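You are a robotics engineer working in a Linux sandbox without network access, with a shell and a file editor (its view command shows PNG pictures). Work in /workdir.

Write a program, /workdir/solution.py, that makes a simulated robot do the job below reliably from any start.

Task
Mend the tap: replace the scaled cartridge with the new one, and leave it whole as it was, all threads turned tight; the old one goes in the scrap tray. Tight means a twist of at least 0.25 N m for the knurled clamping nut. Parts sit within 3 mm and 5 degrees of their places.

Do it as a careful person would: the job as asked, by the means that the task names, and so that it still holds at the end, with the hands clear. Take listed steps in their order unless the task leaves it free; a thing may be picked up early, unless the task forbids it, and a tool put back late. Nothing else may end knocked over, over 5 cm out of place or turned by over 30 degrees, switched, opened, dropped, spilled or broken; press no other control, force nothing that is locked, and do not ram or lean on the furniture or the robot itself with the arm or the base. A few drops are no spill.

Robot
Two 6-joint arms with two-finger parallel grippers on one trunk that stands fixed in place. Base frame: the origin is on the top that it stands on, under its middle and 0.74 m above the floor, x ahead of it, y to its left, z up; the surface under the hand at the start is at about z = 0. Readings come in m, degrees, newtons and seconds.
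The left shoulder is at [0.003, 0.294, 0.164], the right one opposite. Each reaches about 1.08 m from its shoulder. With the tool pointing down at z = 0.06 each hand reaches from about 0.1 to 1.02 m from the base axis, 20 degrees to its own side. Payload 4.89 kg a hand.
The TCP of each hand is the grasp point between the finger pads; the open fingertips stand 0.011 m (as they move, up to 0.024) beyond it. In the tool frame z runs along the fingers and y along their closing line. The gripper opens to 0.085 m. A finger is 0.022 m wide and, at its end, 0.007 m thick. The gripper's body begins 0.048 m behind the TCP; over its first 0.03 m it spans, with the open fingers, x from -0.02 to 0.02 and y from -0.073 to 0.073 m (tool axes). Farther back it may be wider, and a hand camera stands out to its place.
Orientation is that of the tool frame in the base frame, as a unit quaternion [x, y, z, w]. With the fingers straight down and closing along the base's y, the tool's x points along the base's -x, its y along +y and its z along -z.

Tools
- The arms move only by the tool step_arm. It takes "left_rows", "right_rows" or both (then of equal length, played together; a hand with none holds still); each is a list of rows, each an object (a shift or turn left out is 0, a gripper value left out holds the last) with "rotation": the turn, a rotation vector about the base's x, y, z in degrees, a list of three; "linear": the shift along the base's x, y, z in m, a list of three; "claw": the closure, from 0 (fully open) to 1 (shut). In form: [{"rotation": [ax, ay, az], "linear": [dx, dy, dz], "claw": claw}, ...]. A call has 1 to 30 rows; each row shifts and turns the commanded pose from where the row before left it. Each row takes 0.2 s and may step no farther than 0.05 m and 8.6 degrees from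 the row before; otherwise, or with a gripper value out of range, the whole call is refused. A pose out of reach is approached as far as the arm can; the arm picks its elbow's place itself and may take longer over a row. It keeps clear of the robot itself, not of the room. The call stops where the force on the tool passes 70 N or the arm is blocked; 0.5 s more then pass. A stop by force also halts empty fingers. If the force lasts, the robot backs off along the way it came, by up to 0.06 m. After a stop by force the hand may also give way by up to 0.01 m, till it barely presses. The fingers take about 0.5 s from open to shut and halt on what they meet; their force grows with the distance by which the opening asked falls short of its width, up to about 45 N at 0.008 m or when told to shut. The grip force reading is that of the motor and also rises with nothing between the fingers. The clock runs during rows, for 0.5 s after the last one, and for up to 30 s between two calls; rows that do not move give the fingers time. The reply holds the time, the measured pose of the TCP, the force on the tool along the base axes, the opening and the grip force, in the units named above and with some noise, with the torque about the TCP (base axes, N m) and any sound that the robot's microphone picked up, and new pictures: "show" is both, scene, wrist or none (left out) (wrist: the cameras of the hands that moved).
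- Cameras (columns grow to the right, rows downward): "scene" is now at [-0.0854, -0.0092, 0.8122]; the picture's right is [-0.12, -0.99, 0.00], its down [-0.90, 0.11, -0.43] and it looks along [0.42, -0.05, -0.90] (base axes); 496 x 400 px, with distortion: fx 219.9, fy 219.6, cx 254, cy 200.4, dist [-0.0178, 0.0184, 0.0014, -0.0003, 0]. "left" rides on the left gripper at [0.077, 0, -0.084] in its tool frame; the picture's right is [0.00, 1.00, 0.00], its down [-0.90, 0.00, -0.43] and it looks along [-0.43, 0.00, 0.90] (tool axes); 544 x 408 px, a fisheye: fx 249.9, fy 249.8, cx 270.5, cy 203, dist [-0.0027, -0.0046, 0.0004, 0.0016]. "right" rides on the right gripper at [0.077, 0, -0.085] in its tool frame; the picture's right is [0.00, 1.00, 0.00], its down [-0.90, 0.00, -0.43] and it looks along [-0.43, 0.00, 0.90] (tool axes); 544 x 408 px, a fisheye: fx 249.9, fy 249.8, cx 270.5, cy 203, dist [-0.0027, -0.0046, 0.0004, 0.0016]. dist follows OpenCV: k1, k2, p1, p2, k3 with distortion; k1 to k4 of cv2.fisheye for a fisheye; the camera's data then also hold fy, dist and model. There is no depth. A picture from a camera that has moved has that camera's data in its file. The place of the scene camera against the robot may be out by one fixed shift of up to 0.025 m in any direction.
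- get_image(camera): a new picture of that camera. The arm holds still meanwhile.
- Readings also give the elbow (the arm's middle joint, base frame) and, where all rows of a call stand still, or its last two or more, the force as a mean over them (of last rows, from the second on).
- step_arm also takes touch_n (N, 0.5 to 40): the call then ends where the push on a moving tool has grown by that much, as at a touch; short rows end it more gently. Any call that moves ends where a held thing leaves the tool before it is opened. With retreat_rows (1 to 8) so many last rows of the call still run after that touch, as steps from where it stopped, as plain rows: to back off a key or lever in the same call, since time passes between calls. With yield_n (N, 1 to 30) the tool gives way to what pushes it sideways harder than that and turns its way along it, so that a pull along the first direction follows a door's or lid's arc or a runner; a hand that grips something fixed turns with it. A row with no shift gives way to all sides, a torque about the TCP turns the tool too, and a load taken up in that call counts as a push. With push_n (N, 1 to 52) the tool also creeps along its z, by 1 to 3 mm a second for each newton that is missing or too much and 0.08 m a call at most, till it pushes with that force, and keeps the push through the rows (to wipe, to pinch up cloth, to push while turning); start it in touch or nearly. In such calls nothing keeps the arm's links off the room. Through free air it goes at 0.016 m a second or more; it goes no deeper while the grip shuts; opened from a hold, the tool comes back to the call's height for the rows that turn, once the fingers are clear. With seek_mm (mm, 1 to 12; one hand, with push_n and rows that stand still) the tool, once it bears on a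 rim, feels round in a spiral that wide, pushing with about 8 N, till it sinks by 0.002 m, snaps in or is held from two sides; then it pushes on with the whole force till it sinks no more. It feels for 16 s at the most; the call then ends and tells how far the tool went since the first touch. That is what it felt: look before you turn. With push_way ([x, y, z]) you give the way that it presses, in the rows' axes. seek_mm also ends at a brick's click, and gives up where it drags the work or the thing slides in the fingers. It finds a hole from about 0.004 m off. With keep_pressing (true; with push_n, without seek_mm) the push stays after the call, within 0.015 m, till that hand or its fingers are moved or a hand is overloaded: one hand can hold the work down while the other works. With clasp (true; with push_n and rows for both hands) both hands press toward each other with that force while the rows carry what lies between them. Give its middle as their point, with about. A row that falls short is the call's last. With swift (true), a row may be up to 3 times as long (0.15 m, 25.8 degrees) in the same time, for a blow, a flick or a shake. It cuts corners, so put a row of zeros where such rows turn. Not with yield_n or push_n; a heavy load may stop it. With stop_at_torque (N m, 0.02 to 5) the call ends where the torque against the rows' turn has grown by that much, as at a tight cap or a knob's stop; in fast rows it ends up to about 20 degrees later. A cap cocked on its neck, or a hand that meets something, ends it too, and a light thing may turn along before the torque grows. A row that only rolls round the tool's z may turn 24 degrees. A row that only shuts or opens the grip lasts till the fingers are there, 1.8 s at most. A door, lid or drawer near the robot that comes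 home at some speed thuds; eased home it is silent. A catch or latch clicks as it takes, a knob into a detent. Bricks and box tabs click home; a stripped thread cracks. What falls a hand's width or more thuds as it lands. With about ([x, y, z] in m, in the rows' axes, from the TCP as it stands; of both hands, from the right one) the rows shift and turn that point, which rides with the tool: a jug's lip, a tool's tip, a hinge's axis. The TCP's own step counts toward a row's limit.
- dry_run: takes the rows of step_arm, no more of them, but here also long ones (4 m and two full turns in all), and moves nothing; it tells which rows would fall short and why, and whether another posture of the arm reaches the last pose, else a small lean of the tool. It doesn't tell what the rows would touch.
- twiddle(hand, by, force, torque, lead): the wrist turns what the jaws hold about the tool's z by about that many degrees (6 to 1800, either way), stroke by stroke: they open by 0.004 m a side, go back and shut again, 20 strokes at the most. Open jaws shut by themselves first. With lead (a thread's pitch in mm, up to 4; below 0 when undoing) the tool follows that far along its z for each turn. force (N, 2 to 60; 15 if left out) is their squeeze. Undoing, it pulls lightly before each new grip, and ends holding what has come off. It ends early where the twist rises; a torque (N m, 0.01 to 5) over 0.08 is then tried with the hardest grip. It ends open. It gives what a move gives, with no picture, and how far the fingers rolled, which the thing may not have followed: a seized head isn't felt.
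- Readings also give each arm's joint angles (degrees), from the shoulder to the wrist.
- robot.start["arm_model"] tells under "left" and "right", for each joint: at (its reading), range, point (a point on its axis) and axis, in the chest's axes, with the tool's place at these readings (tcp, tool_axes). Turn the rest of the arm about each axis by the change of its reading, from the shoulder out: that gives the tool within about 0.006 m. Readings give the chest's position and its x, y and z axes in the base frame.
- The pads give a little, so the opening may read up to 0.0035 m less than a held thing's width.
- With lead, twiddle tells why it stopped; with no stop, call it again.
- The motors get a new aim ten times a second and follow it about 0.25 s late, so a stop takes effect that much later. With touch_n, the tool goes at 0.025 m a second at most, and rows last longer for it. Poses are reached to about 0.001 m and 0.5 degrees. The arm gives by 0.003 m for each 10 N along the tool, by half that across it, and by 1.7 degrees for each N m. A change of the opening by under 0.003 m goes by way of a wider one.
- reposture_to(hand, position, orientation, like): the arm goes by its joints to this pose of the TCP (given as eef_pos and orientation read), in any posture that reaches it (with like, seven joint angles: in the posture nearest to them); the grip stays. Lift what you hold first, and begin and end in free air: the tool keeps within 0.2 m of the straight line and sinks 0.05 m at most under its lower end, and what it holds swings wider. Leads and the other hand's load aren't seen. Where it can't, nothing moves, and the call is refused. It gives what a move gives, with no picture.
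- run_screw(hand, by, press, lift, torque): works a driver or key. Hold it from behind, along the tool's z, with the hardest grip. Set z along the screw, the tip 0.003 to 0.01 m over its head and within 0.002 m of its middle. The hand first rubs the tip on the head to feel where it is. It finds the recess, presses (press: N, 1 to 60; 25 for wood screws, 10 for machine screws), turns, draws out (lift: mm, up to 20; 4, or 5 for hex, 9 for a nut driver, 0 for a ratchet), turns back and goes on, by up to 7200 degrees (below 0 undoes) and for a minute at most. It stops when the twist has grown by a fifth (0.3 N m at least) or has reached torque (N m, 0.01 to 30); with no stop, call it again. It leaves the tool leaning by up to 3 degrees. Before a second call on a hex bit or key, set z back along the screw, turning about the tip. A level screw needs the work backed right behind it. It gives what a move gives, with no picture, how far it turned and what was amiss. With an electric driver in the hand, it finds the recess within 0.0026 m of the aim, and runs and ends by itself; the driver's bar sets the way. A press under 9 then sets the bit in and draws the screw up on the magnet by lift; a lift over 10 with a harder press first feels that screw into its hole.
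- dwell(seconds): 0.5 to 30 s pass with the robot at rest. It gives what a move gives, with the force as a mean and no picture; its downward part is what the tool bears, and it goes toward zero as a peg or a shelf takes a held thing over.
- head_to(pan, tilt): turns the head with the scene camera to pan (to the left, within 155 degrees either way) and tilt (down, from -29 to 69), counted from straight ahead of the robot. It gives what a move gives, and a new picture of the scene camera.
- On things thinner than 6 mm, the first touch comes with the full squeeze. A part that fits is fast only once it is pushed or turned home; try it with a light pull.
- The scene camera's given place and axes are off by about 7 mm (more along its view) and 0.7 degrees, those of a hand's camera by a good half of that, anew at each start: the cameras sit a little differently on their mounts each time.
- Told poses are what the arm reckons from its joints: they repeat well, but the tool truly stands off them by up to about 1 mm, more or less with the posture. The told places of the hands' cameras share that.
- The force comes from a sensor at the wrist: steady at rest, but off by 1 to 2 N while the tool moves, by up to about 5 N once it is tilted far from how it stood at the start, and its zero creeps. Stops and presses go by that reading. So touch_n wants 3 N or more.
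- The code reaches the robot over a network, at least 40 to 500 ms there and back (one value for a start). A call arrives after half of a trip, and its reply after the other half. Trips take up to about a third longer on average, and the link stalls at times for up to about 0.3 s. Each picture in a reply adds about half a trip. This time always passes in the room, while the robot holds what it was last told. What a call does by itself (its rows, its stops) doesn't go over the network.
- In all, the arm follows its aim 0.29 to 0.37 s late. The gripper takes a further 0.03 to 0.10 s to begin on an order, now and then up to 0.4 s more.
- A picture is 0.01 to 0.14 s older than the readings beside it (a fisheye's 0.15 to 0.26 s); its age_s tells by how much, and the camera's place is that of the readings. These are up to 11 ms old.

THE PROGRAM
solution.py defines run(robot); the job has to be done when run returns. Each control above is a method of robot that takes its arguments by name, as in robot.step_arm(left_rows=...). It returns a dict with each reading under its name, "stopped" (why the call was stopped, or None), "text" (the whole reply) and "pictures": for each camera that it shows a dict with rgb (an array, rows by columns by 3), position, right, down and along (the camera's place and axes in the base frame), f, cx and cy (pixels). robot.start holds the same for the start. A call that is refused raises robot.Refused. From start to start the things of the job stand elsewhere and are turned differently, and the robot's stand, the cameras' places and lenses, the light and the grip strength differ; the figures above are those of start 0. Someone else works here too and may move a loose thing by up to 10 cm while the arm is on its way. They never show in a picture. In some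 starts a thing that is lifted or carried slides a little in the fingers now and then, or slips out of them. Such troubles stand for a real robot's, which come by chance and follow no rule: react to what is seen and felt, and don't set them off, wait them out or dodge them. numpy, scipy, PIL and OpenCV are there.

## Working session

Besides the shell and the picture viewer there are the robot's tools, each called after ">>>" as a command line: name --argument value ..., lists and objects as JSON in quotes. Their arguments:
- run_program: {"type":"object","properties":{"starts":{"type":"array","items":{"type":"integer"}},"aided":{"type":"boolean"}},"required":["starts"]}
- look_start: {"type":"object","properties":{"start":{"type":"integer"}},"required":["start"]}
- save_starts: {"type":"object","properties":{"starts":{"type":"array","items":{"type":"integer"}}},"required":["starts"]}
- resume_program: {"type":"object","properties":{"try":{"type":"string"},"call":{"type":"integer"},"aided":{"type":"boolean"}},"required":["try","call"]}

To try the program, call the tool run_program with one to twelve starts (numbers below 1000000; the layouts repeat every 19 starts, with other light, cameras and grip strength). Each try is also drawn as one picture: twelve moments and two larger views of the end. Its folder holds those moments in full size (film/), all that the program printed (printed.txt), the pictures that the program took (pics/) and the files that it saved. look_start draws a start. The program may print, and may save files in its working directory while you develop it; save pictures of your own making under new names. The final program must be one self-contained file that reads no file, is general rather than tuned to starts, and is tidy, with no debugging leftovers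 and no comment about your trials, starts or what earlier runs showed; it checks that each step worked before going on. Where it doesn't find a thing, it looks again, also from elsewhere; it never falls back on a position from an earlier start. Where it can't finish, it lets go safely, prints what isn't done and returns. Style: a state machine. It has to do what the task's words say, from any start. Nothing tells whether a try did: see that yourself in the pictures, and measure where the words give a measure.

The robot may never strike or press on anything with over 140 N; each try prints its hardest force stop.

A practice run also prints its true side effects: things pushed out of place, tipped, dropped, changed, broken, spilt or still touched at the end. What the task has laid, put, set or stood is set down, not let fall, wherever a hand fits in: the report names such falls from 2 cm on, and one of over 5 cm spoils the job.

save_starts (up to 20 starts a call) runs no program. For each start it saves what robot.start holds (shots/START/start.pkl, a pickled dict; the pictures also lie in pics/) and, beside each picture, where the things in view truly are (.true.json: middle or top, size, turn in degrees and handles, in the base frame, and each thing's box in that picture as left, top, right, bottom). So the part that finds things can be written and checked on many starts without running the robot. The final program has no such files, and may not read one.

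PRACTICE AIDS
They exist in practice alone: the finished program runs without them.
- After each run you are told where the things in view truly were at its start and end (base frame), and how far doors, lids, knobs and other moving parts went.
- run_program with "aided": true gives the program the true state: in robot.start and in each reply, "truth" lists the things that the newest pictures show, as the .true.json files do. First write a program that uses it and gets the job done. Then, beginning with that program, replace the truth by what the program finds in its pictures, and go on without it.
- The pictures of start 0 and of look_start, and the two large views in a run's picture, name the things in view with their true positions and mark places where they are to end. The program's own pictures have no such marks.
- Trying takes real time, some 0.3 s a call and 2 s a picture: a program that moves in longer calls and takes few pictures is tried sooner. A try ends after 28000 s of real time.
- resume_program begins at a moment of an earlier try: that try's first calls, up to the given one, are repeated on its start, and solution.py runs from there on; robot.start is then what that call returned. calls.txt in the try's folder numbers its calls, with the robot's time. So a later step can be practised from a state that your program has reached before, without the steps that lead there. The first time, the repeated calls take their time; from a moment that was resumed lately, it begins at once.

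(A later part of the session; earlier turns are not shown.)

```bash
cd /workdir && cat src/f_pilot.py; cat dev/trace.py dev/inject.py dev/build.sh dev/brief.sh dev/common.py dev/fake.py dev/ed.py
```

```text
# ---------------------------------------------------------------- moving about the table

HOVER = 0.05
OPEN_MIDDLE = (0.33, -0.12)


@lru_cache(maxsize=None)
def hand_points(opening):
    """Points all over the gripper and its camera, in the tool frame."""
    steps = np.array(list(product(np.linspace(0, 1, 5), repeat=3)))
    steps = steps[(np.abs(steps - 0.5) == 0.5).any(axis=1)]
    camera = np.array([(0.038, -0.016, -0.13), (0.104, 0.016, -0.08)])
    return np.concatenate([low + steps * (high - low) for low, high in (*hand_boxes(opening), camera)])


def hand_lowest(tool, *openings):
    """The height of the hand's lowest point at any of these openings."""
    return tool[2, 3] + min((hand_points(round(opening, 3)) @ tool[2, :3]).min() for opening in openings)


class Pilot:
    """Takes the hand, and the part that it holds, about the room without touching anything."""

    def __init__(self, hand, room):
        self.hand, self.room = hand, room
        self.load = self.grip = self.held = None
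        self.first_likeness = self.first_offset = None

    def gap(self, tool, opening, without=None):
        """How far the hand and the wrist would be from the things in the room."""
        housings = self.hand.wrist(tool)[0]
        points = carry_points(tool, hand_points(round(opening, 3)))
        return min(self.room.clearance(points, without).min(),
                   min(self.room.clearance(housings, without).min(), housings[:, 2].min()) - WRIST_RADIUS)

    def way_gap(self, tool, opening):
        """Like gap, but for a hand on its way: its load and the table count too."""
        gaps = [self.gap(tool, opening, self.load), hand_lowest(tool, opening)]
        if self.load:
            points = carry_points(tool @ self.held, self.load.shape.points[::7])
            gaps += [self.room.clearance(points, self.load).min(), points[:, 2].min()]
        return min(gaps)

    def clear_way(self, stations, opening, heights):
        """Corners of a way through the stations, at the first of these heights at which it is clear; or None."""
        hand = self.hand
        for z in heights:
            corners = [at_height(pose, max(z, pose[2, 3])) for pose in (hand.aim, *stations)]
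            across = [pose for leg in zip(corners, corners[1:]) for pose in hand.line(*leg, 0.015, 10)]
            down = hand.line(corners[-1], stations[-1], 0.02, 10)
            if (all(self.way_gap(pose, max(opening, hand.opening)) > 0.012 for pose in across)
                    and all(self.way_gap(pose, opening) > 0.001 for pose in down)):
                return [pose for before, pose in zip([hand.aim] + corners, corners + stations[-1:])
                        if not np.allclose(before, pose)] or stations[-1:]
        return None

    def route(self, goal, opening, then):
        """Corners of a clear way to the goal that the arm can follow, and go on from to then; or None."""
        middle = hand_down(OPEN_MIDDLE, self.hand.heading(OPEN_MIDDLE), 0.0)
        for stations, heights in product(([goal], [middle, goal]), ((0.0, 0.07, 0.11, 0.15), (0.19, 0.24, 0.3, 0.38))):
            corners = self.clear_way(stations, opening, heights)
            if corners and self.hand.can_follow(self.hand.path(corners + list(then), 0.05, 25)):
                return corners
        return None

    def travel(self, goal, opening=FULL_OPENING, then=()):
        """Go to the goal if there is a way. Tells whether there was."""
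        corners = self.route(goal, self.grip.width if self.load else opening, then)
        if corners and self.load:
            self.hand.move(*corners, step=0.025)
        elif corners:
            self.hand.move(*corners, opening=opening)
        return bool(corners)

    def look_from(self, poses):
        return [self.hand.look() for pose in poses if self.hand.may_reach(pose) and self.travel(pose)]

    def look_around(self, place, z, part, twist=0.0):
        """Views of a place from three sides, as near and as slanting as the room allows."""
        hand, target, views = self.hand, np.append(place, z), []
        sides = np.array([-120, 0, 120]) * (1 if hand.wrist(hand.aim)[1] < 0 else -1)
        for side in sides + twist:
            for (back, rise), aside in product(((0.05, 0.09), (0.0, 0.1), (0.07, 0.17), (-0.03, 0.17), (0.08, 0.3)),
                                               (0, 30, -30)):
                yaw = hand.heading(place) + side + aside
                pose = hand_down(place, yaw, z + rise) @ shift(x=back)
                eye = carry_points(pose, CAMERA_PLACE)
                blocked = any(hidden(*carry_points(inverse(where), [eye, target]), boxes)
                              for where, boxes in self.room.screens(part)) and z < 0.05
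                if not blocked and self.way_gap(pose, FULL_OPENING) > 0.015 and (seen := self.look_from([pose])):
                    views += seen
                    break
        return views

    def can_hold(self, tool, held, part, margin):
        """Whether the hand fits round the part there, and on its way in or out."""
        near, back = (tool @ shift(z=-way) for way in (HOVER / 2, HOVER))
        stages = ((tool, held.opening), (tool, held.width), (near, held.opening), (back, held.opening))
        return (self.hand.may_reach(tool) and self.hand.may_reach(back)
                and all(self.gap(pose, opening, part) > margin for pose, opening in stages))

    def rests(self, part, tool, width):
        """The rests, with their costs, that a hand at this pose in the part's frame can leave it in."""
        rests = []
        for cost, attitude in part.rests:
            laid = part.resting(attitude, (0, 0)) @ tool
            if slant(laid) < 86 and hand_lowest(laid, width, width + FINGER_PLAY) > 0.0005:
                rests.append((cost + (slant(laid) / 45) ** 2, cost >= part.PASSING_REST, attitude))
        return sorted(rests, key=lambda rest: rest[0])

    def holds(self, part):
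        """Ways to take the part, as its pose and a grip: work grips first, then those that best stand it up."""
        poses, roll, ways = part.alike(part.pose), self.hand.wrist(self.hand.aim)[1], []
        for held in part.work_grips + part.grips:
            local = carry_points(inverse(held.tool), part.shape.points)[:, None]
            low, high = np.moveaxis(hand_boxes(held.width + 0.005), 1, 0)
            rests = self.rests(part, held.tool, held.width)
            if not rests or np.all((local > low) & (local < high), axis=2).any():
                continue
            narrow = held._replace(opening=held.width + 0.007)
            for pose in poses:
                tool = pose @ held.tool
                cost = (held.cost + rests[0][0] + (slant(tool) / 45) ** 2 - 10 * part.fit_for_work(pose, held)
                        + abs(self.hand.wrist(tool)[1] - roll) / 1000)
                ways += [(cost + more, margin, pose, way) for more, margin, way
                         in ((0, 0.012, held), (0.7, 0.005, held), (2, 0.001, held), (3, 0.0005, narrow))
                         if slant(tool) < 76 and hand_lowest(tool, way.width, way.opening) > 0.001]
        for _, margin, pose, held in sorted(ways, key=lambda way: way[0]):
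            if self.can_hold(pose @ held.tool, held, part, margin):
                yield pose, held

    def way_out(self):
        """The shift along the table that frees the hand and its load from whatever is above them."""
        start = shift(z=0.003) @ self.hand.aim
        least = min(0.002, self.way_gap(start, self.grip.width) - 0.001)
        ways = [reach * spin[:3, 0] for reach in (0.03, 0.06, 0.09, 0.12) for spin in spins(*range(0, 360, 15))]
        for way in [np.zeros(3)] + ways:
            stages = [*np.linspace(way + 0.1 * Z, way, 11), *np.linspace(way, 0, 11)]
            if all(self.way_gap(shift(*stage) @ start, self.grip.width) > least for stage in stages):
                return way
        return np.zeros(3)

    def placings(self, spots=None):
        """Poses in which the load can be let go, the best first."""
        part, hand, tool = self.load, self.hand, inverse(self.held)
        roll = hand.wrist(hand.aim)[1]
        for cost, passing, attitude in self.rests(part, tool, self.grip.width):
            for spot in spots or self.room.free_spots(part, 0.16 if cost > 0.5 else 0.09, hand.foot):
                poses = [part.resting(spin @ attitude, spot, spot[2]) for spin in spins(*range(0, 360, 15))]
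                for pose in sorted(poses, key=lambda pose: abs(hand.wrist(pose @ tool)[1] - 0.7 * roll)):
                    opposite = shift(*spot) @ turn(Z * 180) @ shift(*-spot) @ pose @ tool
                    beside = self.room.clearance(carry_points(pose, part.shape.points[::7]) + 0.02 * Z, part).min()
                    if (beside > (0.008 if spots else 0.035)
                            and self.can_hold(pose @ tool, self.grip, part, 0.003 if spots else 0.008)
                            and (spots or not passing
                                 or any(self.can_hold(opposite @ half, self.grip, part, 0.015) for half in spins(0, 180)))):
                        yield pose

    def take_up(self, part, pose, held):
        """Note how the part sits in the fingers, which have centred it and squared it between them."""
        off = inverse(self.hand.pose) @ pose @ held.tool
        self.load, self.grip = part, held._replace(opening=held.width + FINGER_PLAY)
        self.held = shift(off[0, 3], 0, off[2, 3]) @ turn(Y * turn_between(np.eye(4), off)[1]) @ inverse(held.tool)
        self.hand.least_opening = min(held.width, self.hand.opening) - 0.004

    def let_go(self):
        """Open the fingers and draw them back."""
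        self.load = None
        self.hand.open_to(self.grip.opening)
        self.hand.move(self.hand.aim @ shift(z=-HOVER - slant(self.hand.aim) / 2500), step=0.012)

    def look_at_load(self):
        view = self.hand.look()
        self.room.screen([view], self.load)
        return [view], self.load.shape, self.hand.pose

    def note_hold(self):
        """Note how the freshly gripped load looks, as the measure for check_hold."""
        views, shape, tool = self.look_at_load()
        seen = refine(views, shape, tool @ self.held, (0.002, 0.001, 0.002, 0, 0, 0), tool[:3, :3])
        self.first_likeness, self.first_offset = likeness(views, shape, seen), inverse(tool @ self.held) @ seen

    def check_hold(self):
        """See how the load sits in the fingers now. Tells whether it has done no more than slide up or down."""
        views, shape, tool = self.look_at_load()
        before, axes = tool @ self.held @ self.first_offset, tool[:3, :3]
        seeds = [shift(z=slide) @ before for slide in np.arange(-0.015, 0.01, 0.003)]
        score, seen = fits(views, shape, seeds, disc(0), (0.0004, 0.0004, 0.004, 0.5, 0.5, 0), len(seeds))[0]
        pivot = shift(*carry_points(before, self.grip.point))
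        seeds = [pivot @ turn(axes[:, 1] * angle) @ inverse(pivot) @ before for angle in range(-60, 61, 6)]
        shifts = disc(0.014, cell=0.002)[:, :2] @ axes[:, ::2].T
        swung_score, swung = fits(views, shape, seeds, shifts, (0.003, 0.0004, 0.003, 0.5, 8, 0), 4, axes)[0]
        if swung_score > score + 0.08:
            score, seen = swung_score, swung
        if score < 0.7 * self.first_likeness:
            return True
        if length(turn_between(before, seen)) > 5 or length(seen[:2, 3] - before[:2, 3]) > 0.005:
            self.held = inverse(tool) @ seen @ inverse(self.first_offset)
            return False
        if abs(slide := seen[2, 3] - before[2, 3]) > 0.0015:
            self.held = inverse(tool) @ shift(z=slide) @ tool @ self.held
        return True

    def slide(self):
        """How far the load has slid out of the fingers from where they meant to hold it."""
        return (self.held @ self.grip.tool)[2, 3]


import pickle, contextlib, traceback, time, sys
np.set_printoptions(suppress=True, precision=1, linewidth=200)
_V=[]; _LOG=None; _N=[0]; _STATE=['']; _JOB=[None]
def log(*a): print(*a,file=_LOG,flush=True)
def mm(P): return None if P is None else f"{(P[:3,3]*1000).round(1)} y{split_turn(P)[0]:.1f} l{lean(P):.1f}"
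def hs(h):
    t=[l for l in h.text.split('\n') if l.startswith('t:')][0][3:]
    ex=[l[:17] if l.startswith('stopped in') else l[:70] for l in h.text.split('\n') if not l.startswith(('left','right_','right j','chest','head','t:','truth'))]
    return f"t{t} p{(h.pose[:3,3]*1000).round(1)} r{h.wrist(h.pose)[1]:.0f} s{slant(h.pose):.0f} f{h.force} mz{h.moment[2]} w{h.opening*1000:.1f} {' '.join(ex)}"
def _look(self):
    self.rest(); d=self.robot.get_image(camera=self.side); p=d['pictures'][self.side]; _N[0]+=1
    pickle.dump(dict(p,tool=self.pose,w=self.opening,truth=d.get('truth'),mount=self.mount_error,parts=_JOB[0] and {p.name:p.pose for p in _JOB[0].parts},held=_JOB[0] and _JOB[0].pilot.held,tray=_JOB[0] and _JOB[0].room.tray),open(f'{_N[0]:03d}_{_STATE[0]}.pkl','wb'))
    v=View(p,self.mount_error,self.pose,self.opening); v.truth=d.get('truth'); v.n=_N[0]; _V[:]=[v]; return v
Hand.look=_look
def _wrap(cls,name,show):
    f=getattr(cls,name)
    def g(self,*a,**k):
        r=f(self,*a,**k); log('   ',name,show(self,r,a,k)); return r
    g.__name__=name; setattr(cls,name,g)
for _n in ('feel','bear','seek','close_on','twist','settle'): _wrap(Hand,_n,lambda s,r,a,k:f"{r} {hs(s)}")
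_wrap(Job,'nut_is_free',lambda s,r,a,k:f"{r} {hs(s.hand)}")
_wrap(Job,'lower',lambda s,r,a,k:f"{r} proud {s.proud()*1000:.1f} at {mm(inverse(s.room.tap)@s.hand.pose@s.pilot.held)}")
_wrap(Job,'carry',lambda s,r,a,k:f"{mm(r)} {hs(s.hand)}")
_wrap(Pilot,'check_hold',lambda s,r,a,k:f"{r} pic{_N[0]} {(s.held[:3,3]*1000).round(1)} {_F[-2:]} {_inhand(s)}")
_wrap(Pilot,'note_hold',lambda s,r,a,k:f"pic{_N[0]} {s.first_likeness:.2f} {s.first_offset[:3,3]*1000} {_inhand(s)}")
def _inhand(s):
    t=_true(_V,s.load)
    return t and f'true {carry_points(inverse(s.hand.pose),t[0])*1000} tilt {t[2]}'
_lg=Pilot.let_go
def _let(s): log('    let_go',hs(s.hand)); _lg(s)
Pilot.let_go=_let
_wrap(Pilot,'take_up',lambda s,r,a,k:f"{(s.held[:3,3]*1000).round(1)} pt{a[2].point*1000} w{a[2].width*1000:.0f}+{(a[2].opening-a[2].width)*1000:.0f} rel{slant(a[2].tool):.0f}")
_wrap(Room,'find_tray',lambda s,r,a,k:f"{r} {mm(s.tray)}")
_wrap(Room,'blots',lambda s,r,a,k:f"{[tuple(int(x*1000) for x in p) for p in r[:5]]}")
def _true(views,part):
    for v in views:
        for o in getattr(v,'truth',None) or []:
            if part.name in o['name'] and 'centre' in o: return o['centre'],o['yaw'],o['tilt']
_wrap(Room,'recognise',lambda s,r,a,k:f"pics{[v.n for v in a[0]]} {mm(r)} {_F[-2:]} true {_true(a[0],a[1])}")
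_F=[]; _fits=fits
def fits(*a,**k):
    r=_fits(*a,**k); _F.append(f"{r[0][0]:.2f} {mm(r[0][1])}"); return r
def _state(name):
    f=getattr(Job,name)
    def g(self):
        _JOB[0]=self; _STATE[0]=name+'_'+self.part.name.split()[0]
        if name!='choose': log(name.upper(),self.part.name,hs(self.hand),f'cpu{time.process_time():.0f}')
        n=len(_F)
        try: return f(self)
        except Exception as e: log('  !!',repr(e),hs(self.hand)); raise
        finally:
            if name in('inspect','pick'): log('    seen',f'pic{_N[0]}',_F[n:])
            if name=='find_tray': log('    tap',mm(self.room.tap)); pickle.dump((self.room.open_table,self.room.bare,self.room.tap,self.room.tray,self.hand.mount_error),open('room.pk','wb'))
    g.__name__=name; setattr(Job,name,g)
for _n in 'make_room find_tap find_tray choose find look_over pick lift set_aside scrap fit press_home unscrew screw_on tighten inspect recover finish'.split(): _state(_n)
_run=run
def run(robot):
    global _LOG
    _LOG=open('log.txt','w')
    try: _run(robot)
    except Exception: traceback.print_exc(file=_LOG); print('CRASH',traceback.format_exc()[-400:])


_INJ=dict(rng=None,left=None,count={})
_tu=Pilot.take_up
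def _take(s,part,pose,held):
    _tu(s,part,pose,held)
    if _INJ['rng'] is None: _INJ['rng']=np.random.default_rng(int(abs(s.hand.mount_error[0,3])*1e9)%100000)
    r=_INJ['rng']; _INJ['left']=None
    if _STATE[0].startswith(('pick','unscrew')) and _INJ['count'].get(part.name,0)<1 and r.random()<(0.5 if 'cartridge' not in part.name else 0.85): _INJ['left']=int(r.integers(2,26))
Pilot.take_up=_take
_mv=Hand.move; _pl=Hand.play
def _move(s,*goals,step=0.035,opening=None):
    if s.least_opening is None or _INJ['left'] is None: return _mv(s,*goals,step=step,opening=opening)
    poses=s.path(goals,step,8.0); n=_INJ['left']; J=_JOB[0]; part=J.part
    while n<len(poses) and part.lowest(poses[n]@J.pilot.held)<0.05: n+=1
    if n>=len(poses): _INJ['left']=max(0,n-len(poses)); return _mv(s,*goals,step=step,opening=opening)
    _INJ['left']=None; _INJ['count'][part.name]=1; w=J.pilot.grip.width; s.least_opening=None
    ps=(poses+[poses[-1]]*3)[:n+4]
    _pl(s,ps,[max(0,w-FULL_SQUEEZE)]*n+[w+0.006]*4)
    log('  INJECTED',hs(s)); raise Dropped('injected')
Hand.move=_move
_print=print
def print(*a,**k):
    if 'file' in k: return _print(*a,**k)
    t=' '.join(map(str,a))
    if 'is in its place.' not in t: _print(t.replace('Setback with the ','')[:150])
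#!/bin/sh
# build.sh [extra dev files] : concatenates src (+ extras) into solution.py
cd /workdir && cat src/*.py "$@" > solution.py && python3 -c "
import time;t=time.time();exec(open('solution.py').read());print('ok',round(time.time()-t,1))"
#!/bin/sh
# brief.sh rundir from-pattern [n]
awk "/$2/{f=1} f" /workdir/runs/$1/log.txt | grep -v "^RECOVER\|note_hold\|seen pic\|close_on True\|feel False\|let_go\|bear \|twist \|settle\|nut_is\|^LIFT\|find_tray" | sed -E "s/ f\[[^]]*\] mz[^ ]*//; s/ cpu[0-9]+//; s/\['[^']*', '([0-9.-]+)[^']*'\]/\1/; s/ +/ /g; s/\.[0-9]([] ])/\1/g; s/^(FIND|PICK|FIT|SET_ASIDE|SCRAP) ([a-z]+).*/\1 \2/" | cut -c1-170 | head -${3:-60}
import pickle,glob,os,time,sys
for _f in sorted(glob.glob('/workdir/src/*.py')): exec(compile(open(_f).read(),_f,'exec'))
from PIL import Image
np.set_printoptions(suppress=True, precision=3, linewidth=200)
def load(f,err=np.eye(4)):
    p=pickle.load(open(f,'rb')); v=View(p,err,p['tool'],p['w']); v.truth=p.get('truth'); v.name=f; return v
def thing(t,name):
    for o in t or []:
        if name in o['name'] and 'centre' in o: return o
def montage(ims,cols,out):
    ims=list(ims)
    while len(ims)%cols: ims.append(ims[0]*0)
    Image.fromarray(np.clip(np.vstack([np.hstack(ims[i:i+cols]) for i in range(0,len(ims),cols)]),0,255).astype(np.uint8)).save(out)
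def overlay(v,shape,pose,size=130,sc=3,col=(0,255,0)):
    c=v.project(carry_points(pose,shape.middle)); o=np.round(c-size/2)
    M=np.array([[sc,0,-o[0]*sc],[0,sc,-o[1]*sc]],float)
    im=np.clip(cv2.warpAffine(v.rgb,M,(int(size*sc),int(size*sc)),flags=cv2.INTER_CUBIC),0,255).astype(np.uint8)
    _,px,n=outline(v,shape,pose)
    for p in (px-o)*sc:
        x,y=np.round(p).astype(int)
        if 0<=x<len(im) and 0<=y<len(im): im[y:y+2,x:x+2]=col
    return im
def truepose(v,name):
    o=thing(v.truth,name); c=np.array(o['centre'][:2]); yaw=o['yaw']+90
    if name=='lever': c=c-0.037*np.array([np.cos(np.radians(yaw)),np.sin(np.radians(yaw))])
    return upright(c,yaw,o['foot_top_z'][0])
def one(d,pat): return sorted(glob.glob(f'{d}/*{pat}.pkl'))[0]
def pic(d,n):
    f=glob.glob(f'/workdir/runs/{d}/{n:03d}_*.pkl')[0]; return load(f,pickle.load(open(f,'rb'))['mount'])
def kit(): return dict(scaled=Cartridge('scaled'),new=Cartridge('new',Where.LOOSE,'blue'),nut=Nut('nut'),cover=Cover('cover'),lever=Lever('lever'))
from common import *
class FakeRobot:
    class Refused(Exception): pass
    def __init__(s): s.start=pickle.load(open('/workdir/shots/100/start.pkl','rb'))
Hand.can_follow=lambda s,poses: all(s.may_reach(p) for p in poses[-3:])
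def world(d):
    J=Job(FakeRobot()); R=J.room
    R.open_table,R.bare,R.tap,R.tray,J.hand.mount_error=pickle.load(open(d+'/room.pk','rb'))
    g=R.grid(0); R.far_edge,R.right_edge=g[R.open_table>0.02,0].max(),g[R.open_table>0.02,1].min()
    return J
def sub(p,a,b,n=1):
    p='/workdir/'+p; s=open(p).read(); assert s.count(a)==n,(p,s.count(a),a[:60]); open(p,'w').write(s.replace(a,b))
def span(p,a,b,new):
    p='/workdir/'+p; s=open(p).read(); i=s.index(a); j=s.index(b,i) if b else len(s); open(p,'w').write(s[:i]+new+s[j:])
```

```bash
cd /workdir && ls runs | tail -14 && dev/brief.sh 023_start105 'INJECTED' 75
```

```text
022_start8
022_start9
023_start100
023_start101
023_start102
023_start103
023_start104
023_start105
023_start106
023_start107
023_start108
023_start109
023_start110
023_start114
 INJECTED t95 p[153. -67 108. ] r6 s0 w26 heard: thud
 !! Dropped('injected') t95 p[153. -67 108. ] r6 s0 w26 heard: thud
FIND lever
 blots [(155, -39), (170, 15)]
 blots [(155, -39), (170, 15)]
 recognise pics[23, 24, 25] [167 -49 21] y70 l89 0.34 true ([0.168, -0.007, 0.018], 62.0, 90)
PICK cover
 take_up [-0 0. 21] pt[ 0. 0. 13] w56+16 rel0
SET_ASIDE cover
 INJECTED t168 p[ 372 -165 155] r-85 s0 w62 
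 !! Dropped('injected') t168 p[ 372 -165 155] r-85 s0 w62 
FIND cover
 blots []
 blots []
 recognise pics[33, 34, 35] [ 287 -101 99] y-30 l44 0.39 true ([0.296, -0.11, 0.111], -98.0, 41)
PICK cover
 take_up [ 7 0. 27] pt[ 0. 0. 14.] w56+16 rel30
SET_ASIDE cover
 carry [ 425. -205. 0.] y-15 l0 t227 p[ 417 -203. 42] r-35 s30 w57 
 check_hold True pic38 [ 7 0. 27] 0.42 true [-0 -0 12] tilt 4
 feel True t232 p[ 418 -203. 25] r-34 s30 w57 stopped in row 7 
FIND cover
 blots [(425, -204), (530, -94), (300, -184), (180, -74), (125, -334)]
 recognise pics[39, 40, 41] [ 424 -204 0. ] y8 l0 0.43 true ([0.425, -0.205, 0.014], -63.0, 0)
PICK clamping
 take_up [ 0 0. 22] pt[ 0. 0. 13] w49+16 rel0
UNSCREW clamping nut t261 p[ 284 -100 104] r160 s0 w49 
 take_up [-0 0. 22. ] pt[ 0. 0. 13] w49+16 rel0
 take_up [-0 0. 24] pt[ 0. 0. 13] w49+16 rel0
 take_up [ 0 0. 22] pt[ 0. 0. 13] w49+16 rel0
 take_up [ 0 0. 23] pt[ 0. 0. 13] w49+16 rel0
SET_ASIDE clamping
 carry [ 335. -280. 0.] y105 l0 t330 p[ 334 -280 38] r104 s0 w49 
 check_hold True pic44 [ 0 0. 22] 0.55 true [-0 0 14] tilt 0
 feel True t335 p[ 334 -280. 22] r104 s0 w49 stopped in row 6 
FIND clamping
 blots [(330, -274), (140, -389), (275, 75), (5, -369)]
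 recognise pics[45, 46, 47] [ 334 -280 0. ] y-7 l0 0.56 true ([0.335, -0.28, 0.009], -100.0, 0)
PICK scaled
 take_up [-0 0. 75] pt[ 0. 0. 63.] w10+16 rel0
 INJECTED t365 p[284 -99 186] r-124 s0 w16 
 !! Dropped('injected') t365 p[284 -99 186] r-124 s0 w16 
FIND scaled
 blots []
 blots []
 recognise pics[55, 56, 57] None 0.32 true ([0.285, -0.1, 0.093], -90.0, 0)
 !! Setback('it was not found') t402 p[249 -64. 200] r-88 s0 w84 
FIND scaled
 blots []
 blots [(280, 505), (385, 505), (420, 505), (485, 510), (530, -94)]
 recognise pics[63, 64, 65] None 0.21 true ([0.285, -0.1, 0.093], -90.0, 0)
 !! Setback('it was not found') t441 p[312 -58 200. ] r-162 s0 w84 
FIND scaled
 blots []
 blots []
 recognise pics[71, 72, 73] None 0.36 true ([0.285, -0.1, 0.093], -90.0, 0)
 !! Setback('it was not found') t478 p[280. -49 200] r-126 s0 w84 
FIND new
 blots [(400, 35), (530, -94), (200, 470), (355, -244), (155, 380)]
 recognise pics[74, 75, 76] [397 36 0. ] y-169 l0 0.45 true ([0.398, 0.037, 0.035], -80.0, 0)
PICK new
 take_up [-0 0. 75] pt[ 0. 0. 63.] w10+16 rel0
FIT new
 INJECTED t515 p[294 -88 190. ] r-19 s0 w16 
 !! Dropped('injected') t515 p[294 -88 190. ] r-19 s0 w16 
FIND new
 blots []
 blots [(390, -34)]
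 recognise pics[84, 85, 86] None 0.22 true ([0.4, -0.039, 0.018], 76.0, 90)
 recognise pics[87, 88, 89] [366 -30 16] y13 l90 0.45 true ([0.4, -0.039, 0.018], 76.0, 90)
PICK new
 take_up [-63 0. 19] pt[ 0. 0. 63.] w12+16 rel90
SET_ASIDE new
 !! Dropped('the part left the fingers') t591 p[ 445 -424 87. ] r28 s75 w2 stopped in row 26
FIND new
```

```bash
cd /workdir && dev/brief.sh 023_start105 'INJECTED' 140 | tail -n +76 | head -40; echo ======; dev/brief.sh 023_start106 'PICK scaled' 60 | cut -c1-140
```

```text
 blots [(445, -429)]
 blots [(445, -429)]
 recognise pics[97, 98, 99] [ 442 -428 0. ] y69 l0 0.44 true ([0.442, -0.429, 0.035], -21.0, 0)
PICK new
 take_up [-0 0. 75] pt[ 0. 0. 63.] w10+16 rel0
FIT new
 check_hold True pic102 [-0 0. 75] 0.26 true [-19 -1 50] tilt 36
 feel True t657 p[284 -99 173] r-35 s0 w10 stopped in row 4 
 feel True t660 p[285 -99 160] r-34 s0 w10 stopped in row 10
 feel True t661 p[285 -99 159] r-34 s0 w10 stopped in row 4 
 seek None t667 p[292. -99 148] r-34 s0 w10 the right tool went since the first touch: [0.0062, 0.0, -0.0109] stopped in row 3 
 feel True t668 p[293. -99 148] r-34 s0 w10 stopped in row 4 
 feel True t670 p[293. -99 148] r-34 s0 w10 stopped in row 5 
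 lower None proud 14 at [ 8 0 72] y-0 l0.2
 !! Setback('it does not go home') t670 p[293. -99 148] r-34 s0 w10 stopped in row 5 
SET_ASIDE new
 carry [450. 55. 0.] y15 l0 t676 p[450 54 90] r-23 s0 w10 
 check_hold False pic103 [-36 -0. 67] 0.36 true [-26 -0 45] tilt 49
 carry [ 595. -285. 0.] y-45 l0 t685 p[ 599 -288 91] r-32 s32 w10 
 check_hold True pic104 [-36 -0. 67] 0.35 true [-25 -0 45] tilt 17
 feel True t688 p[ 599 -288 90] r-32 s32 w10 stopped in row 3 
 !! Setback('something is in the way where it was to stand') t688 p[ 599 -288 90] r-32 s32 w10 stopped in row 3 
SET_ASIDE new
 carry [ 620. -470. 0.] y-135 l0 t695 p[ 615 -473 92] r-104 s32 w10 
 check_hold True pic105 [-36 -0. 67] 0.35 true [-25. -0 45] tilt 17
 feel True t698 p[ 615 -473 90] r-104 s32 w10 stopped in row 3 
 !! Setback('something is in the way where it was to stand') t698 p[ 615 -473 90] r-104 s32 w10 stopped in row 3 
SET_ASIDE new
 carry [445. 365. 0.] y-45 l0 t714 p[447 362 91] r-91 s33 w10 
 check_hold True pic106 [-36 -0. 67] 0.31 true [-25 -1 45] tilt 17
 feel True t717 p[447 362 90] r-91 s33 w10 stopped in row 3 
 !! Setback('something is in the way where it was to stand') t717 p[447 362 90] r-91 s33 w10 stopped in row 3 
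SET_ASIDE new
 carry [ 85. 210. 0.] y0 l0 t725 p[ 90 210 91] r-60 s32 w10 
 check_hold True pic107 [-35 -0. 65] 0.36 true [-25 -1 45] tilt 17
 feel True t727 p[ 90 210 90] r-60 s32 w10 stopped in row 2 
 !! Setback('something is in the way where it was to stand') t727 p[ 90 210 90] r-60 s32 w10 stopped in row 2 
SET_ASIDE new
 carry [ 380. -565. 0.] y0 l0 t741 p[ 386 -565 90] r29 s33 w10 
 check_hold True pic108 [-35 -0. 65] 0.24 true [-25 -1 45] tilt 17
======
PICK scaled
 take_up [-1. 0. 75] pt[ 0. 0. 63.] w10+16 rel0
SCRAP scaled
 INJECTED t280 p[268 11 189] r122 s0 w15 
 !! Dropped('injected') t280 p[268 11 189] r122 s0 w15 
FIND scaled
 blots []
 blots []
 recognise pics[54, 55, 56] None 0.27 true ([0.235, -0.05, 0.093], -89.0, 0)
 !! Setback('it was not found') t312 p[193 -21 200] r-87 s0 w85 
FIND scaled
 blots [(615, 550), (510, 550), (245, 550), (390, 550)]
 blots [(615, 550), (510, 550), (245, 550), (390, 550), (340, 550)]
 recognise pics[62, 63, 64] None 0.21 true ([0.235, -0.05, 0.093], -89.0, 0)
 !! Setback('it was not found') t344 p[255 -4 199] r-162 s0 w85 
FIND scaled
 blots []
 blots []
 recognise pics[70, 71, 72] None 0.19 true ([0.235, -0.05, 0.093], -89.0, 0)
 !! Setback('it was not found') t378 p[220 -1 200. ] r-126 s0 w85 
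FIND new
 blots [(135, -139), (50, -24), (-24, -44), (75, -339), (-84, -184)]
 recognise pics[73, 74, 75] [ 132 -138 0. ] y51 l0 0.47 true ([0.132, -0.138, 0.035], 141.0, 0)
PICK new
 take_up [ 0 0. 75] pt[ 0. 0. 63.] w10+16 rel0
FIT new
 check_hold True pic78 [ 0 0. 75] 0.12 true [10. 12 42] tilt 38
 feel True t413 p[236 -49 181] r44 s1 w9 stopped in row 2 
 feel True t416 p[238 -49 163] r45 s1 w9 stopped in row 11
 feel True t417 p[238 -49 163] r45 s1 w9 stopped in row 4 
 seek None t434 p[238 -46 160] r46 s2 w9 the right tool went since the first touch: [-0.0001, 0.0024, -0.0016]
 feel True t436 p[238 -47 159] r45 s2 w9 stopped in row 4 
 feel True t437 p[238 -47. 159] r45 s2 w9 stopped in row 4 
 lower None proud 25 at [ 6 3 83] y0 l2.0
 !! Setback('it does not go home') t437 p[238 -47. 159] r45 s2 w9 stopped in row 4 
SET_ASIDE new
 carry [210. 225. 0.] y0 l0 t444 p[209 225 89] r24 s1 w9 
 check_hold False pic79 [65 -0 33] 0.56 true [32 0 28] tilt 83
 !! Setback('there is no place to set it down') t444 p[209 225 89] r24 s1 w9 
SET_ASIDE new
 !! Setback('there is no place to set it down') t447 p[208 225 114] r24 s1 w9 
SET_ASIDE new
 !! Setback('there is no place to set it down') t449 p[208 225. 140] r24 s1 w9 
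SET_ASIDE new
 !! Setback('there is no place to set it down') t451 p[208 225 165] r24 s1 w9 
SET_ASIDE new
 !! Setback('there is no place to set it down') t454 p[208 225. 190. ] r24 s1 w9 
SET_ASIDE new
 !! Setback('there is no place to set it down') t456 p[208 225 215] r24 s1 w9 
SET_ASIDE new
 !! Setback('there is no place to set it down') t458 p[208 225 240] r24 s1 w9 
SET_ASIDE new
 !! Setback('there is no place to set it down') t460 p[209 225 265] r24 s1 w9 
SET_ASIDE new
 !! Setback('there is no place to set it down') t462 p[209 225 290. ] r24 s1 w9 
FINISH new cartridge t462 p[209 225 290. ] r24 s1 w9 
 feel True t481 p[209. 225 49] r24 s1 w9 stopped in row 22
```

```bash
cd /workdir && for s in 102 107; do echo == $s; grep -n -B7 -A2 "stopped on its way" runs/023_start$s/log.txt | cut -c1-210 | head -30; done; echo == 110; dev/brief.sh 023_start110 'PICK cover' 26 | cut -c1-150
```

```text
== 102
== 107
== 110
PICK cover
 take_up [-0 0. 22] pt[ 0. 0. 13] w56+16 rel0
SET_ASIDE cover
 carry [ 130. -120. 0.] y150 l0 t154 p[ 129 -119 37] r99 s0 w56 
 check_hold True pic24 [-0 0. 22] 0.31 true [0 0 7] tilt 0
 feel True t159 p[ 129 -119 22. ] r99 s0 w56 stopped in row 5 
FIND cover
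 blots [(130, -119), (55, -24), (120, -374), (25, 40), (80, -339)]
 recognise pics[25, 26, 27] [ 130. -119 0. ] y-12 l0 0.47 true ([0.13, -0.12, 0.014], -105.0, 0)
PICK clamping
 take_up [-0 0. 23] pt[ 0. 0. 13] w49+16 rel0
UNSCREW clamping nut t193 p[285 -99 105] r-155 s0 w49 
 take_up [-0 0. 22] pt[ 0. 0. 13] w49+16 rel0
 take_up [-0 0. 23] pt[ 0. 0. 13] w49+16 rel0
 take_up [-0 0. 23] pt[ 0. 0. 13] w49+16 rel0
SET_ASIDE clamping
 INJECTED t251 p[247 -14 160] r125 s0 w55 
 !! Dropped('injected') t251 p[247 -14 160] r125 s0 w55 
FIND clamping
 blots []
 blots []
 recognise pics[35, 36, 37] [285 -99. 93] y-133 l15 0.49 true ([0.284, -0.102, 0.101], -3.0, 15)
PICK clamping
 take_up [-0 0. 29] pt[ 0. 0. 13] w49+16 rel0
SET_ASIDE clamping
 carry [200. 90. 0.] y-30 l0 t321 p[200 89 45] r-90 s0 w49 
```

```bash
cd /workdir && for s in 102 107; do echo == $s; cat runs/023_start$s/printed.txt | cut -c1-120| head -30; grep -n -i "force" runs/023_start$s/calls.txt | cut -c1-200 | head -5; grep -n "!!" runs/023_start$s/log.txt | cut -c1-200; done; echo == 110; grep -n "!!" runs/023_start110/log.txt | cut -c1-150
```

```text
== 102
lever (set_aside): injected
cover (set_aside): injected
clamping nut (set_aside): injected
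new cartridge (fit): injected
new cartridge (find): it was not found
new cartridge (find): it was not found
new cartridge (find): it was not found
Not done: the new cartridge could not be found; the clamping nut is not in its place; the cover is not in its place; the
22:  !! Dropped('injected') t84.2 p[158.6 -67.7  52.8] r7 s0 f[-0.6 -0.6  2.4] mz0.01 w25.5 heard: thud stops so far: 1, the hardest at 70 N stopped in row 17
39:  !! Dropped('injected') t139.1 p[ 373.1 -165.3  156.7] r-85 s0 f[-0.2 -0.1  0.5] mz0.0 w62.5 stops so far: 1, the hardest at 70 N
96:  !! Dropped('injected') t283.1 p[424.7   0.2  38. ] r100 s0 f[-0.3 -0.1  0.4] mz0.02 w54.8 heard: thud stops so far: 1, the hardest at 70 N
135:  !! Dropped('injected') t386.4 p[275.  -64.  190.3] r12 s0 f[ 0.6 -0.2 -0.6] mz0.02 w16.0 heard: thud stops so far: 1, the hardest at 70 N
143:  !! Setback('it was not found') t431.7 p[428.4 199.6 115. ] r161 s0 f[ 0.  -0.3 -0.1] mz0.03 w84.8 stops so far: 1, the hardest at 70 N
150:  !! Setback('it was not found') t469.1 p[314.3 -58.6 200.1] r-162 s0 f[-0.8  0.6  0. ] mz0.02 w84.8 stops so far: 1, the hardest at 70 N
158:  !! Setback('it was not found') t515.4 p[433.6 165.9 115.4] r123 s0 f[-0.4  0.1 -0.1] mz0.03 w84.8 stops so far: 1, the hardest at 70 N
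== 107
lever (set_aside): injected
cover (set_aside): injected
scaled cartridge (scrap): injected
scaled cartridge (find): it was not found
scaled cartridge (find): it was not found
scaled cartridge (find): it was not found
new cartridge (fit): injected
new cartridge (find): it was not found
new cartridge (find): it was not found
new cartridge (find): it was not found
Not done: the scaled cartridge could not be found; the new cartridge could not be found; the clamping nut is not in its 
22:  !! Dropped('injected') t107.0 p[159.  -42.1  52.6] r5 s0 f[ 0.1 -1.7  1.8] mz0.02 w25.6 heard: thud stops so far: 1, the hardest at 70 N stopped in row 18
39:  !! Dropped('injected') t175.7 p[424.6  54.5  41.6] r-85 s1 f[-3.3 -3.8 16.4] mz-0.05 w65.2 heard: thud stops so far: 1, the hardest at 70 N
91:  !! Dropped('injected') t335.3 p[286.   44.4 189.2] r-115 s0 f[ 0.1 -1.3  0.1] mz-0.01 w16.0 stops so far: 1, the hardest at 70 N
98:  !! Setback('it was not found') t377.5 p[246.7 -18.2 200.1] r-87 s0 f[ 0.4 -1.1  0.3] mz-0.02 w85.1 stops so far: 1, the hardest at 70 N
105:  !! Setback('it was not found') t420.0 p[309.7  -6.7 199.7] r-162 s0 f[ 0.6 -0.8 -0.1] mz-0.01 w85.1 stops so far: 1, the hardest at 70 N
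112:  !! Setback('it was not found') t463.1 p[275.7   0.  200. ] r-126 s0 f[ 0.6 -1.3  0.1] mz-0.03 w85.1 stops so far: 1, the hardest at 70 N
144:  !! Dropped('injected') t549.2 p[285.6 -49.5 189.6] r-41 s0 f[ 0.6 -1.4 -0.4] mz0.0 w16.0 heard: thud stops so far: 1, the hardest at 70 N
151:  !! Setback('it was not found') t590.7 p[245.8 -18.  200.5] r-87 s0 f[ 0.8 -1.6  0.2] mz0.0 w85.1 stops so far: 1, the hardest at 70 N
158:  !! Setback('it was not found') t633.1 p[309.5  -6.4 200.3] r-162 s0 f[ 0.9 -1.7  0.3] mz0.01 w85.1 stops so far: 1, the hardest at 70 N
165:  !! Setback('it was not found') t673.9 p[275.7  -0.5 200. ] r-125 s0 f[ 0.7 -1.5  0.1] mz0.01 w85.1 stops so far: 1, the hardest at 70 N
== 110
74:  !! Dropped('injected') t251.4 p[247.3 -14.7 160.7] r125 s0 f[-0.7  0.2 -0.7] mz0.01 w55.8 
130:  !! Dropped('injected') t431.5 p[231.4 -63.8 190.9] r21 s0 f[-0.5 -0.1  0.3] mz0.0 w16.0 heard: thud
223:  !! Dropped('injected') t755.6 p[ 275.7 -101.5  189.4] r-13 s0 f[-0.4 -0.2  0. ] mz0.0 w62.8 
232:  !! Setback('it was not found') t835.1 p[355.9  67.9 115.2] r-54 s0 f[-0.4 -0.1 -0.7] mz0.0 w85.0 
239:  !! Setback('it was not found') t881.1 p[313.7 -58.  200.2] r-162 s0 f[-0.3  0.3 -0.1] mz0.01 w85.0 
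248:  !! Setback('it is no longer where it was seen') t944.5 p[ 58.1 -93.7  84.3] r87 s33 f[-2.   2.3  0.6] mz0.06 w72.2 
323:  !! Dropped('injected') t1171.3 p[ 390.3 -273.7  167.4] r-17 s0 f[-0.9  0.3  0. ] mz-0.01 w26.1 
```

```bash
cd /workdir
grep -h "recognise.*0.093\]" runs/023_start10[4-7]/log.txt | cut -c1-200; for s in 102 107 109; do echo $s; grep -h "recognise.*None" runs/023_start$s/log.txt | cut -c1-200; done; echo 110; sed -n 223,250p runs/023_start110/log.txt | cut -c1-200; cat dev/t20.py; cat dev/t19.py
```

```text
    recognise pics[51, 52, 53] None ['0.39 [ 285.1 -101.2   57.6] y90.6 l0.3', '0.27 [ 284.4 -104.5  101. ] y81.3 l163.8'] true ([0.285, -0.1, 0.093], -89.0, 0)
    recognise pics[59, 60, 61] None ['0.19 [ 283.7 -107.8   90.7] y-72.8 l162.8', '0.21 [ 282.8 -103.5  101.1] y65.1 l161.1'] true ([0.285, -0.1, 0.093], -89.0, 0)
    recognise pics[67, 68, 69] None ['0.19 [286.2 -80.3  54.3] y-84.9 l26.4', '0.20 [282.5 -99.5 100.8] y-45.1 l157.7'] true ([0.285, -0.1, 0.093], -89.0, 0)
    recognise pics[55, 56, 57] None ['0.25 [282.4 -97.7 100.5] y-48.5 l162.4', '0.32 [ 287.6 -103.6   57.6] y94.3 l4.4'] true ([0.285, -0.1, 0.093], -90.0, 0)
    recognise pics[63, 64, 65] None ['0.20 [ 282.9 -104.    97.5] y48.1 l156.6', '0.21 [286.3 -96.8  99.2] y-122.8 l155.9'] true ([0.285, -0.1, 0.093], -90.0, 0)
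    recognise pics[71, 72, 73] None ['0.18 [284.3 -95.4 100.5] y-107.9 l152.1', '0.36 [ 284.7 -100.5   57.2] y-0.3 l0.5'] true ([0.285, -0.1, 0.093], -90.0, 0)
    recognise pics[54, 55, 56] None ['0.27 [238.4 -49.5 101.5] y-162.9 l160.7', '0.27 [234.  -53.7 101.3] y61.5 l161.8'] true ([0.235, -0.05, 0.093], -89.0, 0)
    recognise pics[62, 63, 64] None ['0.31 [237.7 -51.6  57.7] y179.6 l3.3', '0.21 [236.6 -54.5 100.7] y76.2 l156.4'] true ([0.235, -0.05, 0.093], -89.0, 0)
    recognise pics[70, 71, 72] None ['0.21 [233.7 -46.7 100.5] y-96.4 l162.1', '0.19 [231.3 -49.7 100.2] y-45.1 l155.6'] true ([0.235, -0.05, 0.093], -89.0, 0)
    recognise pics[49, 50, 51] None ['0.25 [284.3 -53.3 100.4] y95.2 l164.3', '0.23 [287.6 -48.5 100.5] y164.9 l159.8'] true ([0.285, -0.05, 0.093], -89.0, 0)
    recognise pics[57, 58, 59] None ['0.31 [286.5 -50.3  57.8] y89.0 l1.8', '0.28 [289.3 -50.6  58.1] y-178.0 l4.2'] true ([0.285, -0.05, 0.093], -89.0, 0)
    recognise pics[65, 66, 67] None ['0.18 [280.7 -46.4  95.5] y-39.1 l172.9', '0.32 [285.9 -50.7  57.6] y3.2 l1.8'] true ([0.285, -0.05, 0.093], -89.0, 0)
102
    recognise pics[69, 70, 71] None ['0.22 [ 283.9 -102.1   91.4] y42.5 l151.2', '0.17 [ 291.4 -120.1   39.2] y124.4 l15.8'] true ([0.269, -0.037, 0.053], -156.0, 0)
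    recognise pics[72, 73, 74] None ['0.13 [378.  191.3  68.5] y-16.2 l163.3', '0.12 [387.5 185.4  41.6] y-94.9 l119.0'] true ([0.269, -0.037, 0.053], -156.0, 0)
    recognise pics[80, 81, 82] None ['0.14 [287.4 -99.4  93. ] y179.6 l151.6', '0.21 [ 287.7 -101.3   93.1] y129.9 l159.0'] true ([0.269, -0.037, 0.053], -156.0, 0)
    recognise pics[88, 89, 90] None ['0.29 [281.3 -99.7  93.2] y20.6 l152.7', '0.12 [294.5 -99.5  90.4] y118.4 l157.3'] true ([0.269, -0.037, 0.053], -156.0, 0)
    recognise pics[91, 92, 93] None ['0.11 [358.1 164.4   7.5] y81.7 l40.4', '0.11 [388.9 172.6  61.5] y-5.4 l135.4'] true ([0.269, -0.037, 0.053], -156.0, 0)
107
    recognise pics[49, 50, 51] None ['0.25 [284.3 -53.3 100.4] y95.2 l164.3', '0.23 [287.6 -48.5 100.5] y164.9 l159.8'] true ([0.285, -0.05, 0.093], -89.0, 0)
    recognise pics[57, 58, 59] None ['0.31 [286.5 -50.3  57.8] y89.0 l1.8', '0.28 [289.3 -50.6  58.1] y-178.0 l4.2'] true ([0.285, -0.05, 0.093], -89.0, 0)
    recognise pics[65, 66, 67] None ['0.18 [280.7 -46.4  95.5] y-39.1 l172.9', '0.32 [285.9 -50.7  57.6] y3.2 l1.8'] true ([0.285, -0.05, 0.093], -89.0, 0)
    recognise pics[84, 85, 86] None ['0.21 [284.9 -47.3  98.6] y-69.6 l152.2', '0.26 [283.8 -52.4 100.8] y42.0 l161.4'] true ([0.299, -0.106, 0.053], 58.0, 0)
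    recognise pics[92, 93, 94] None ['0.31 [285.3 -48.9  57.8] y-178.4 l0.5', '0.19 [288.2 -43.2 100.8] y-140.2 l139.1'] true ([0.299, -0.106, 0.053], 58.0, 0)
    recognise pics[100, 101, 102] None ['0.23 [284.2 -45.8 101.1] y-79.3 l158.8', '0.22 [282.2 -52.  101.2] y97.7 l163.0'] true ([0.299, -0.106, 0.053], 58.0, 0)
109
    recognise pics[45, 46, 47] None ['0.22 [284.6   1.6  93.8] y-15.7 l152.4', '0.19 [282.9  -1.1  91.9] y1.4 l141.7'] true ([0.285, 0.198, 0.021], 172.0, 90)
    recognise pics[74, 75, 76] None ['0.19 [284.8   2.   93.6] y-75.0 l145.5', '0.19 [290.    0.8  86.5] y6.6 l152.9'] true ([0.244, 0.043, 0.053], -118.0, 0)
    recognise pics[77, 78, 79] None ['0.09 [345.3 155.   38.1] y-161.7 l119.6', '0.10 [352.1 120.8  13.6] y94.6 l48.2'] true ([0.244, 0.043, 0.053], -118.0, 0)
    recognise pics[80, 81, 82] None ['0.13 [321.2 154.5  66.1] y-162.8 l132.2', '0.14 [290.9 126.4  25.3] y76.7 l113.3'] true ([0.244, 0.043, 0.053], -118.0, 0)
    recognise pics[88, 89, 90] None ['0.24 [288.8  -9.1  85.8] y-133.3 l167.6', '0.25 [288.7  -2.1  94.4] y135.9 l164.8'] true ([0.244, 0.043, 0.053], -118.0, 0)
    part.pose = room.recognise(views, part, place, on_tap) if views else None
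110
  !! Dropped('injected') t755.6 p[ 275.7 -101.5  189.4] r-13 s0 f[-0.4 -0.2  0. ] mz0.0 w62.8 
RECOVER cover t755.6 p[ 275.7 -101.5  189.4] r-13 s0 f[-0.4 -0.2  0. ] mz0.0 w62.8  cpu39
FIND cover t759.0 p[ 275.8 -101.5  209.7] r-13 s0 f[-0.4  0.1  0.1] mz0.02 w72.2  cpu39
    find_tray True [380.  85.   0.] y144.0 l0.0
    blots []
    blots [(20, -69), (105, 550), (405, 60)]
    recognise pics[98, 99, 100] None ['0.24 [ 290.3 -103.3   73.5] y-163.2 l33.5', '0.29 [286.3 -99.8  70.9] y10.4 l1.7'] true ([0.022, -0.067, 0.029], 42.0, 90)
    recognise pics[101, 102, 103] None ['0.23 [ 21.9 -73.9  20.5] y44.1 l38.5', '0.22 [ 27.8 -68.5  19.6] y-145.0 l40.0'] true ([0.022, -0.067, 0.029], 42.0, 90)
    recognise pics[104, 105, 106] None ['0.24 [419.4  48.   23.5] y-43.8 l54.2', '0.20 [419.1  54.8  29.8] y-34.5 l54.0'] true ([0.022, -0.067, 0.029], 42.0, 90)
  !! Setback('it was not found') t835.1 p[355.9  67.9 115.2] r-54 s0 f[-0.4 -0.1 -0.7] mz0.0 w85.0 
RECOVER cover t835.1 p[355.9  67.9 115.2] r-54 s0 f[-0.4 -0.1 -0.7] mz0.0 w85.0  cpu48
FIND cover t840.1 p[356.2  67.8 209.5] r-54 s0 f[-0.7  0.2 -0.5] mz0.0 w85.0  cpu48
    find_tray True [380.  85.   0.] y138.0 l0.0
    blots []
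    blots [(285, 505), (385, 505), (425, 505), (215, 505), (485, 510)]
    recognise pics[112, 113, 114] None ['0.28 [284.1 -99.6  71. ] y-44.1 l1.0', '0.28 [284.2 -99.7  70.9] y-144.7 l0.9'] true ([0.022, -0.067, 0.029], 42.0, 90)
  !! Setback('it was not found') t881.1 p[313.7 -58.  200.2] r-162 s0 f[-0.3  0.3 -0.1] mz0.01 w85.0 
RECOVER cover t881.1 p[313.7 -58.  200.2] r-162 s0 f[-0.3  0.3 -0.1] mz0.01 w85.0  cpu52
FIND cover t881.1 p[313.7 -58.  200.2] r-162 s0 f[-0.3  0.3 -0.1] mz0.01 w85.0  cpu52
    find_tray True [380.  85.   0.] y144.0 l0.0
    blots []
    blots [(20, -69), (400, 55)]
    recognise pics[120, 121, 122] None ['0.30 [285.5 -99.   70.7] y-145.1 l0.7', '0.28 [285.5 -99.   70.8] y179.0 l0.5'] true ([0.022, -0.067, 0.029], 42.0, 90)
    recognise pics[123, 124] [ 20.9 -65.7  23.2] y-53.3 l61.3 ['0.27 [ 19.1 -68.7  22. ] y-19.1 l58.8', '0.28 [ 20.9 -65.7  23.2] y-53.3 l61.3'] true ([0.022, -0.067, 0.029], 42.0, 90)
PICK cover t938.6 p[ 86.8 -89.1 195.2] r103 s0 f[-0.4  0.3  0.1] mz0.0 w85.0  cpu60
  !! Setback('it is no longer where it was seen') t944.5 p[ 58.1 -93.7  84.3] r87 s33 f[-2.   2.3  0.6] mz0.06 w72.2 
    seen pic125 ['0.30 [  9.8 -52.3  23.2] y112.0 l61.3']
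RECOVER cover t944.5 p[ 58.1 -93.7  84.3] r87 s33 f[-2.   2.3  0.6] mz0.06 w72.2  cpu60
import common
from common import *
cal=pickle.load(open('cal.pkl','rb'))
_f=fits; RES=[]
def fits(*a,**k):
    r=_f(*a,**k); RES.extend(r); return r
common.fits=fits
rng=np.random.default_rng(0); out={}
def tint(vs,part,P,t):
    pts=carry_points(P,THICK+0.8*(part.shape.points[::5]-THICK))
    vals=[sample(v.tints[t],v.project(pts))[v.sees(pts)] for v in vs]
    return np.concatenate(vals).mean()
for d in sorted(glob.glob('/workdir/runs/015_*'))[int(sys.argv[1])::2]:
    T=np.array(thing(load(one(d,'cal')).truth,'cover')['centre'][:2])
    sv=[load(f,cal[d]) for f in sorted(glob.glob(d+'/*survey.pkl'))]
    for n in kit():
        fs=sorted(glob.glob(f'{d}/*fell_{n}.pkl'))
        if len(fs)<3: continue
        K=kit(); R=Room(list(K.values())); R.tap=upright(T); R.find_tray(sv)
        order=['lever','cover','nut','scaled','new']
        for m in order[order.index(n)+1:4]: K[m].pose=R.tap@shift(z=K[m].seat)
        vs=[load(f,cal[d]) for f in fs]; o=[thing(v.truth,n) for v in vs if thing(v.truth,n)][0]; c=np.array(o['centre']); RES.clear()
        ot=c[2]>0.08; p=T if ot else c[:2]+rng.normal(0,0.005,2); t=time.time()
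        if n=='lever' and not ot:
            R.open_table+=1; b=[q for q in R.blots(vs,K[n]) if length(q-c[:2])<.07]; p=b[0] if b else p
        P=R.recognise(vs,K[n],p,ot); t=time.time()-t
        if P is None: print(d[-7:],n,None,o,p,max(s for s,_ in RES)); continue
        out[d,n]=P
        print(d[-7:],n,int(ot),f"true {o['tilt']} got {lean(P):.0f} like {likeness(vs,K[n].shape,P):.2f} mis {R.misfit(K[n],P)*1000:.1f} err {((carry_points(P,K[n].shape.middle)-c)*1000).round(0)}",' '.join(f'{k} {tint(vs,K[n],P,k):.2f}' for k in ('blue','brass','grey')),f't{t:.0f}',flush=True)
pickle.dump(out,open(f'fell{sys.argv[1]}.pkl','wb'))
import common
from common import *
cal=pickle.load(open('cal.pkl','rb'))
order=['lever','cover','nut','scaled']
_f=fits; RES=[]
def fits(*a,**k):
    r=_f(*a,**k); RES.extend(r); return r
common.fits=fits
for d in sorted(glob.glob('/workdir/runs/015_*'))[int(sys.argv[1])::2]:
    T=np.array(thing(load(one(d,'cal')).truth,'cover')['centre'][:2])
    for i,n in enumerate(order):
        fs=sorted(glob.glob(f'{d}/*tap_{(order+["none"])[i+1]}.pkl'))
        if len(fs)<3: continue
        K=kit(); R=Room(list(K.values())); R.tap=upright(T)
        for m in order[i+1:]: K[m].pose=R.tap@shift(z=K[m].seat)
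        vs=[load(f,cal[d]) for f in fs]; RES.clear()
        P=R.recognise(vs,K[n],T,True)
        ms=[(s-0.04*(1<lean(p)<179)-15*max(0,R.misfit(K[n],p)-.003),p) for s,p in RES]; s,p=max(ms,key=lambda x:x[0])
        print(d[-7:],n,P is not None,round(s,2),(p[:3,3]-R.tap[:3,3])*1000,round(lean(p)),flush=True)
```

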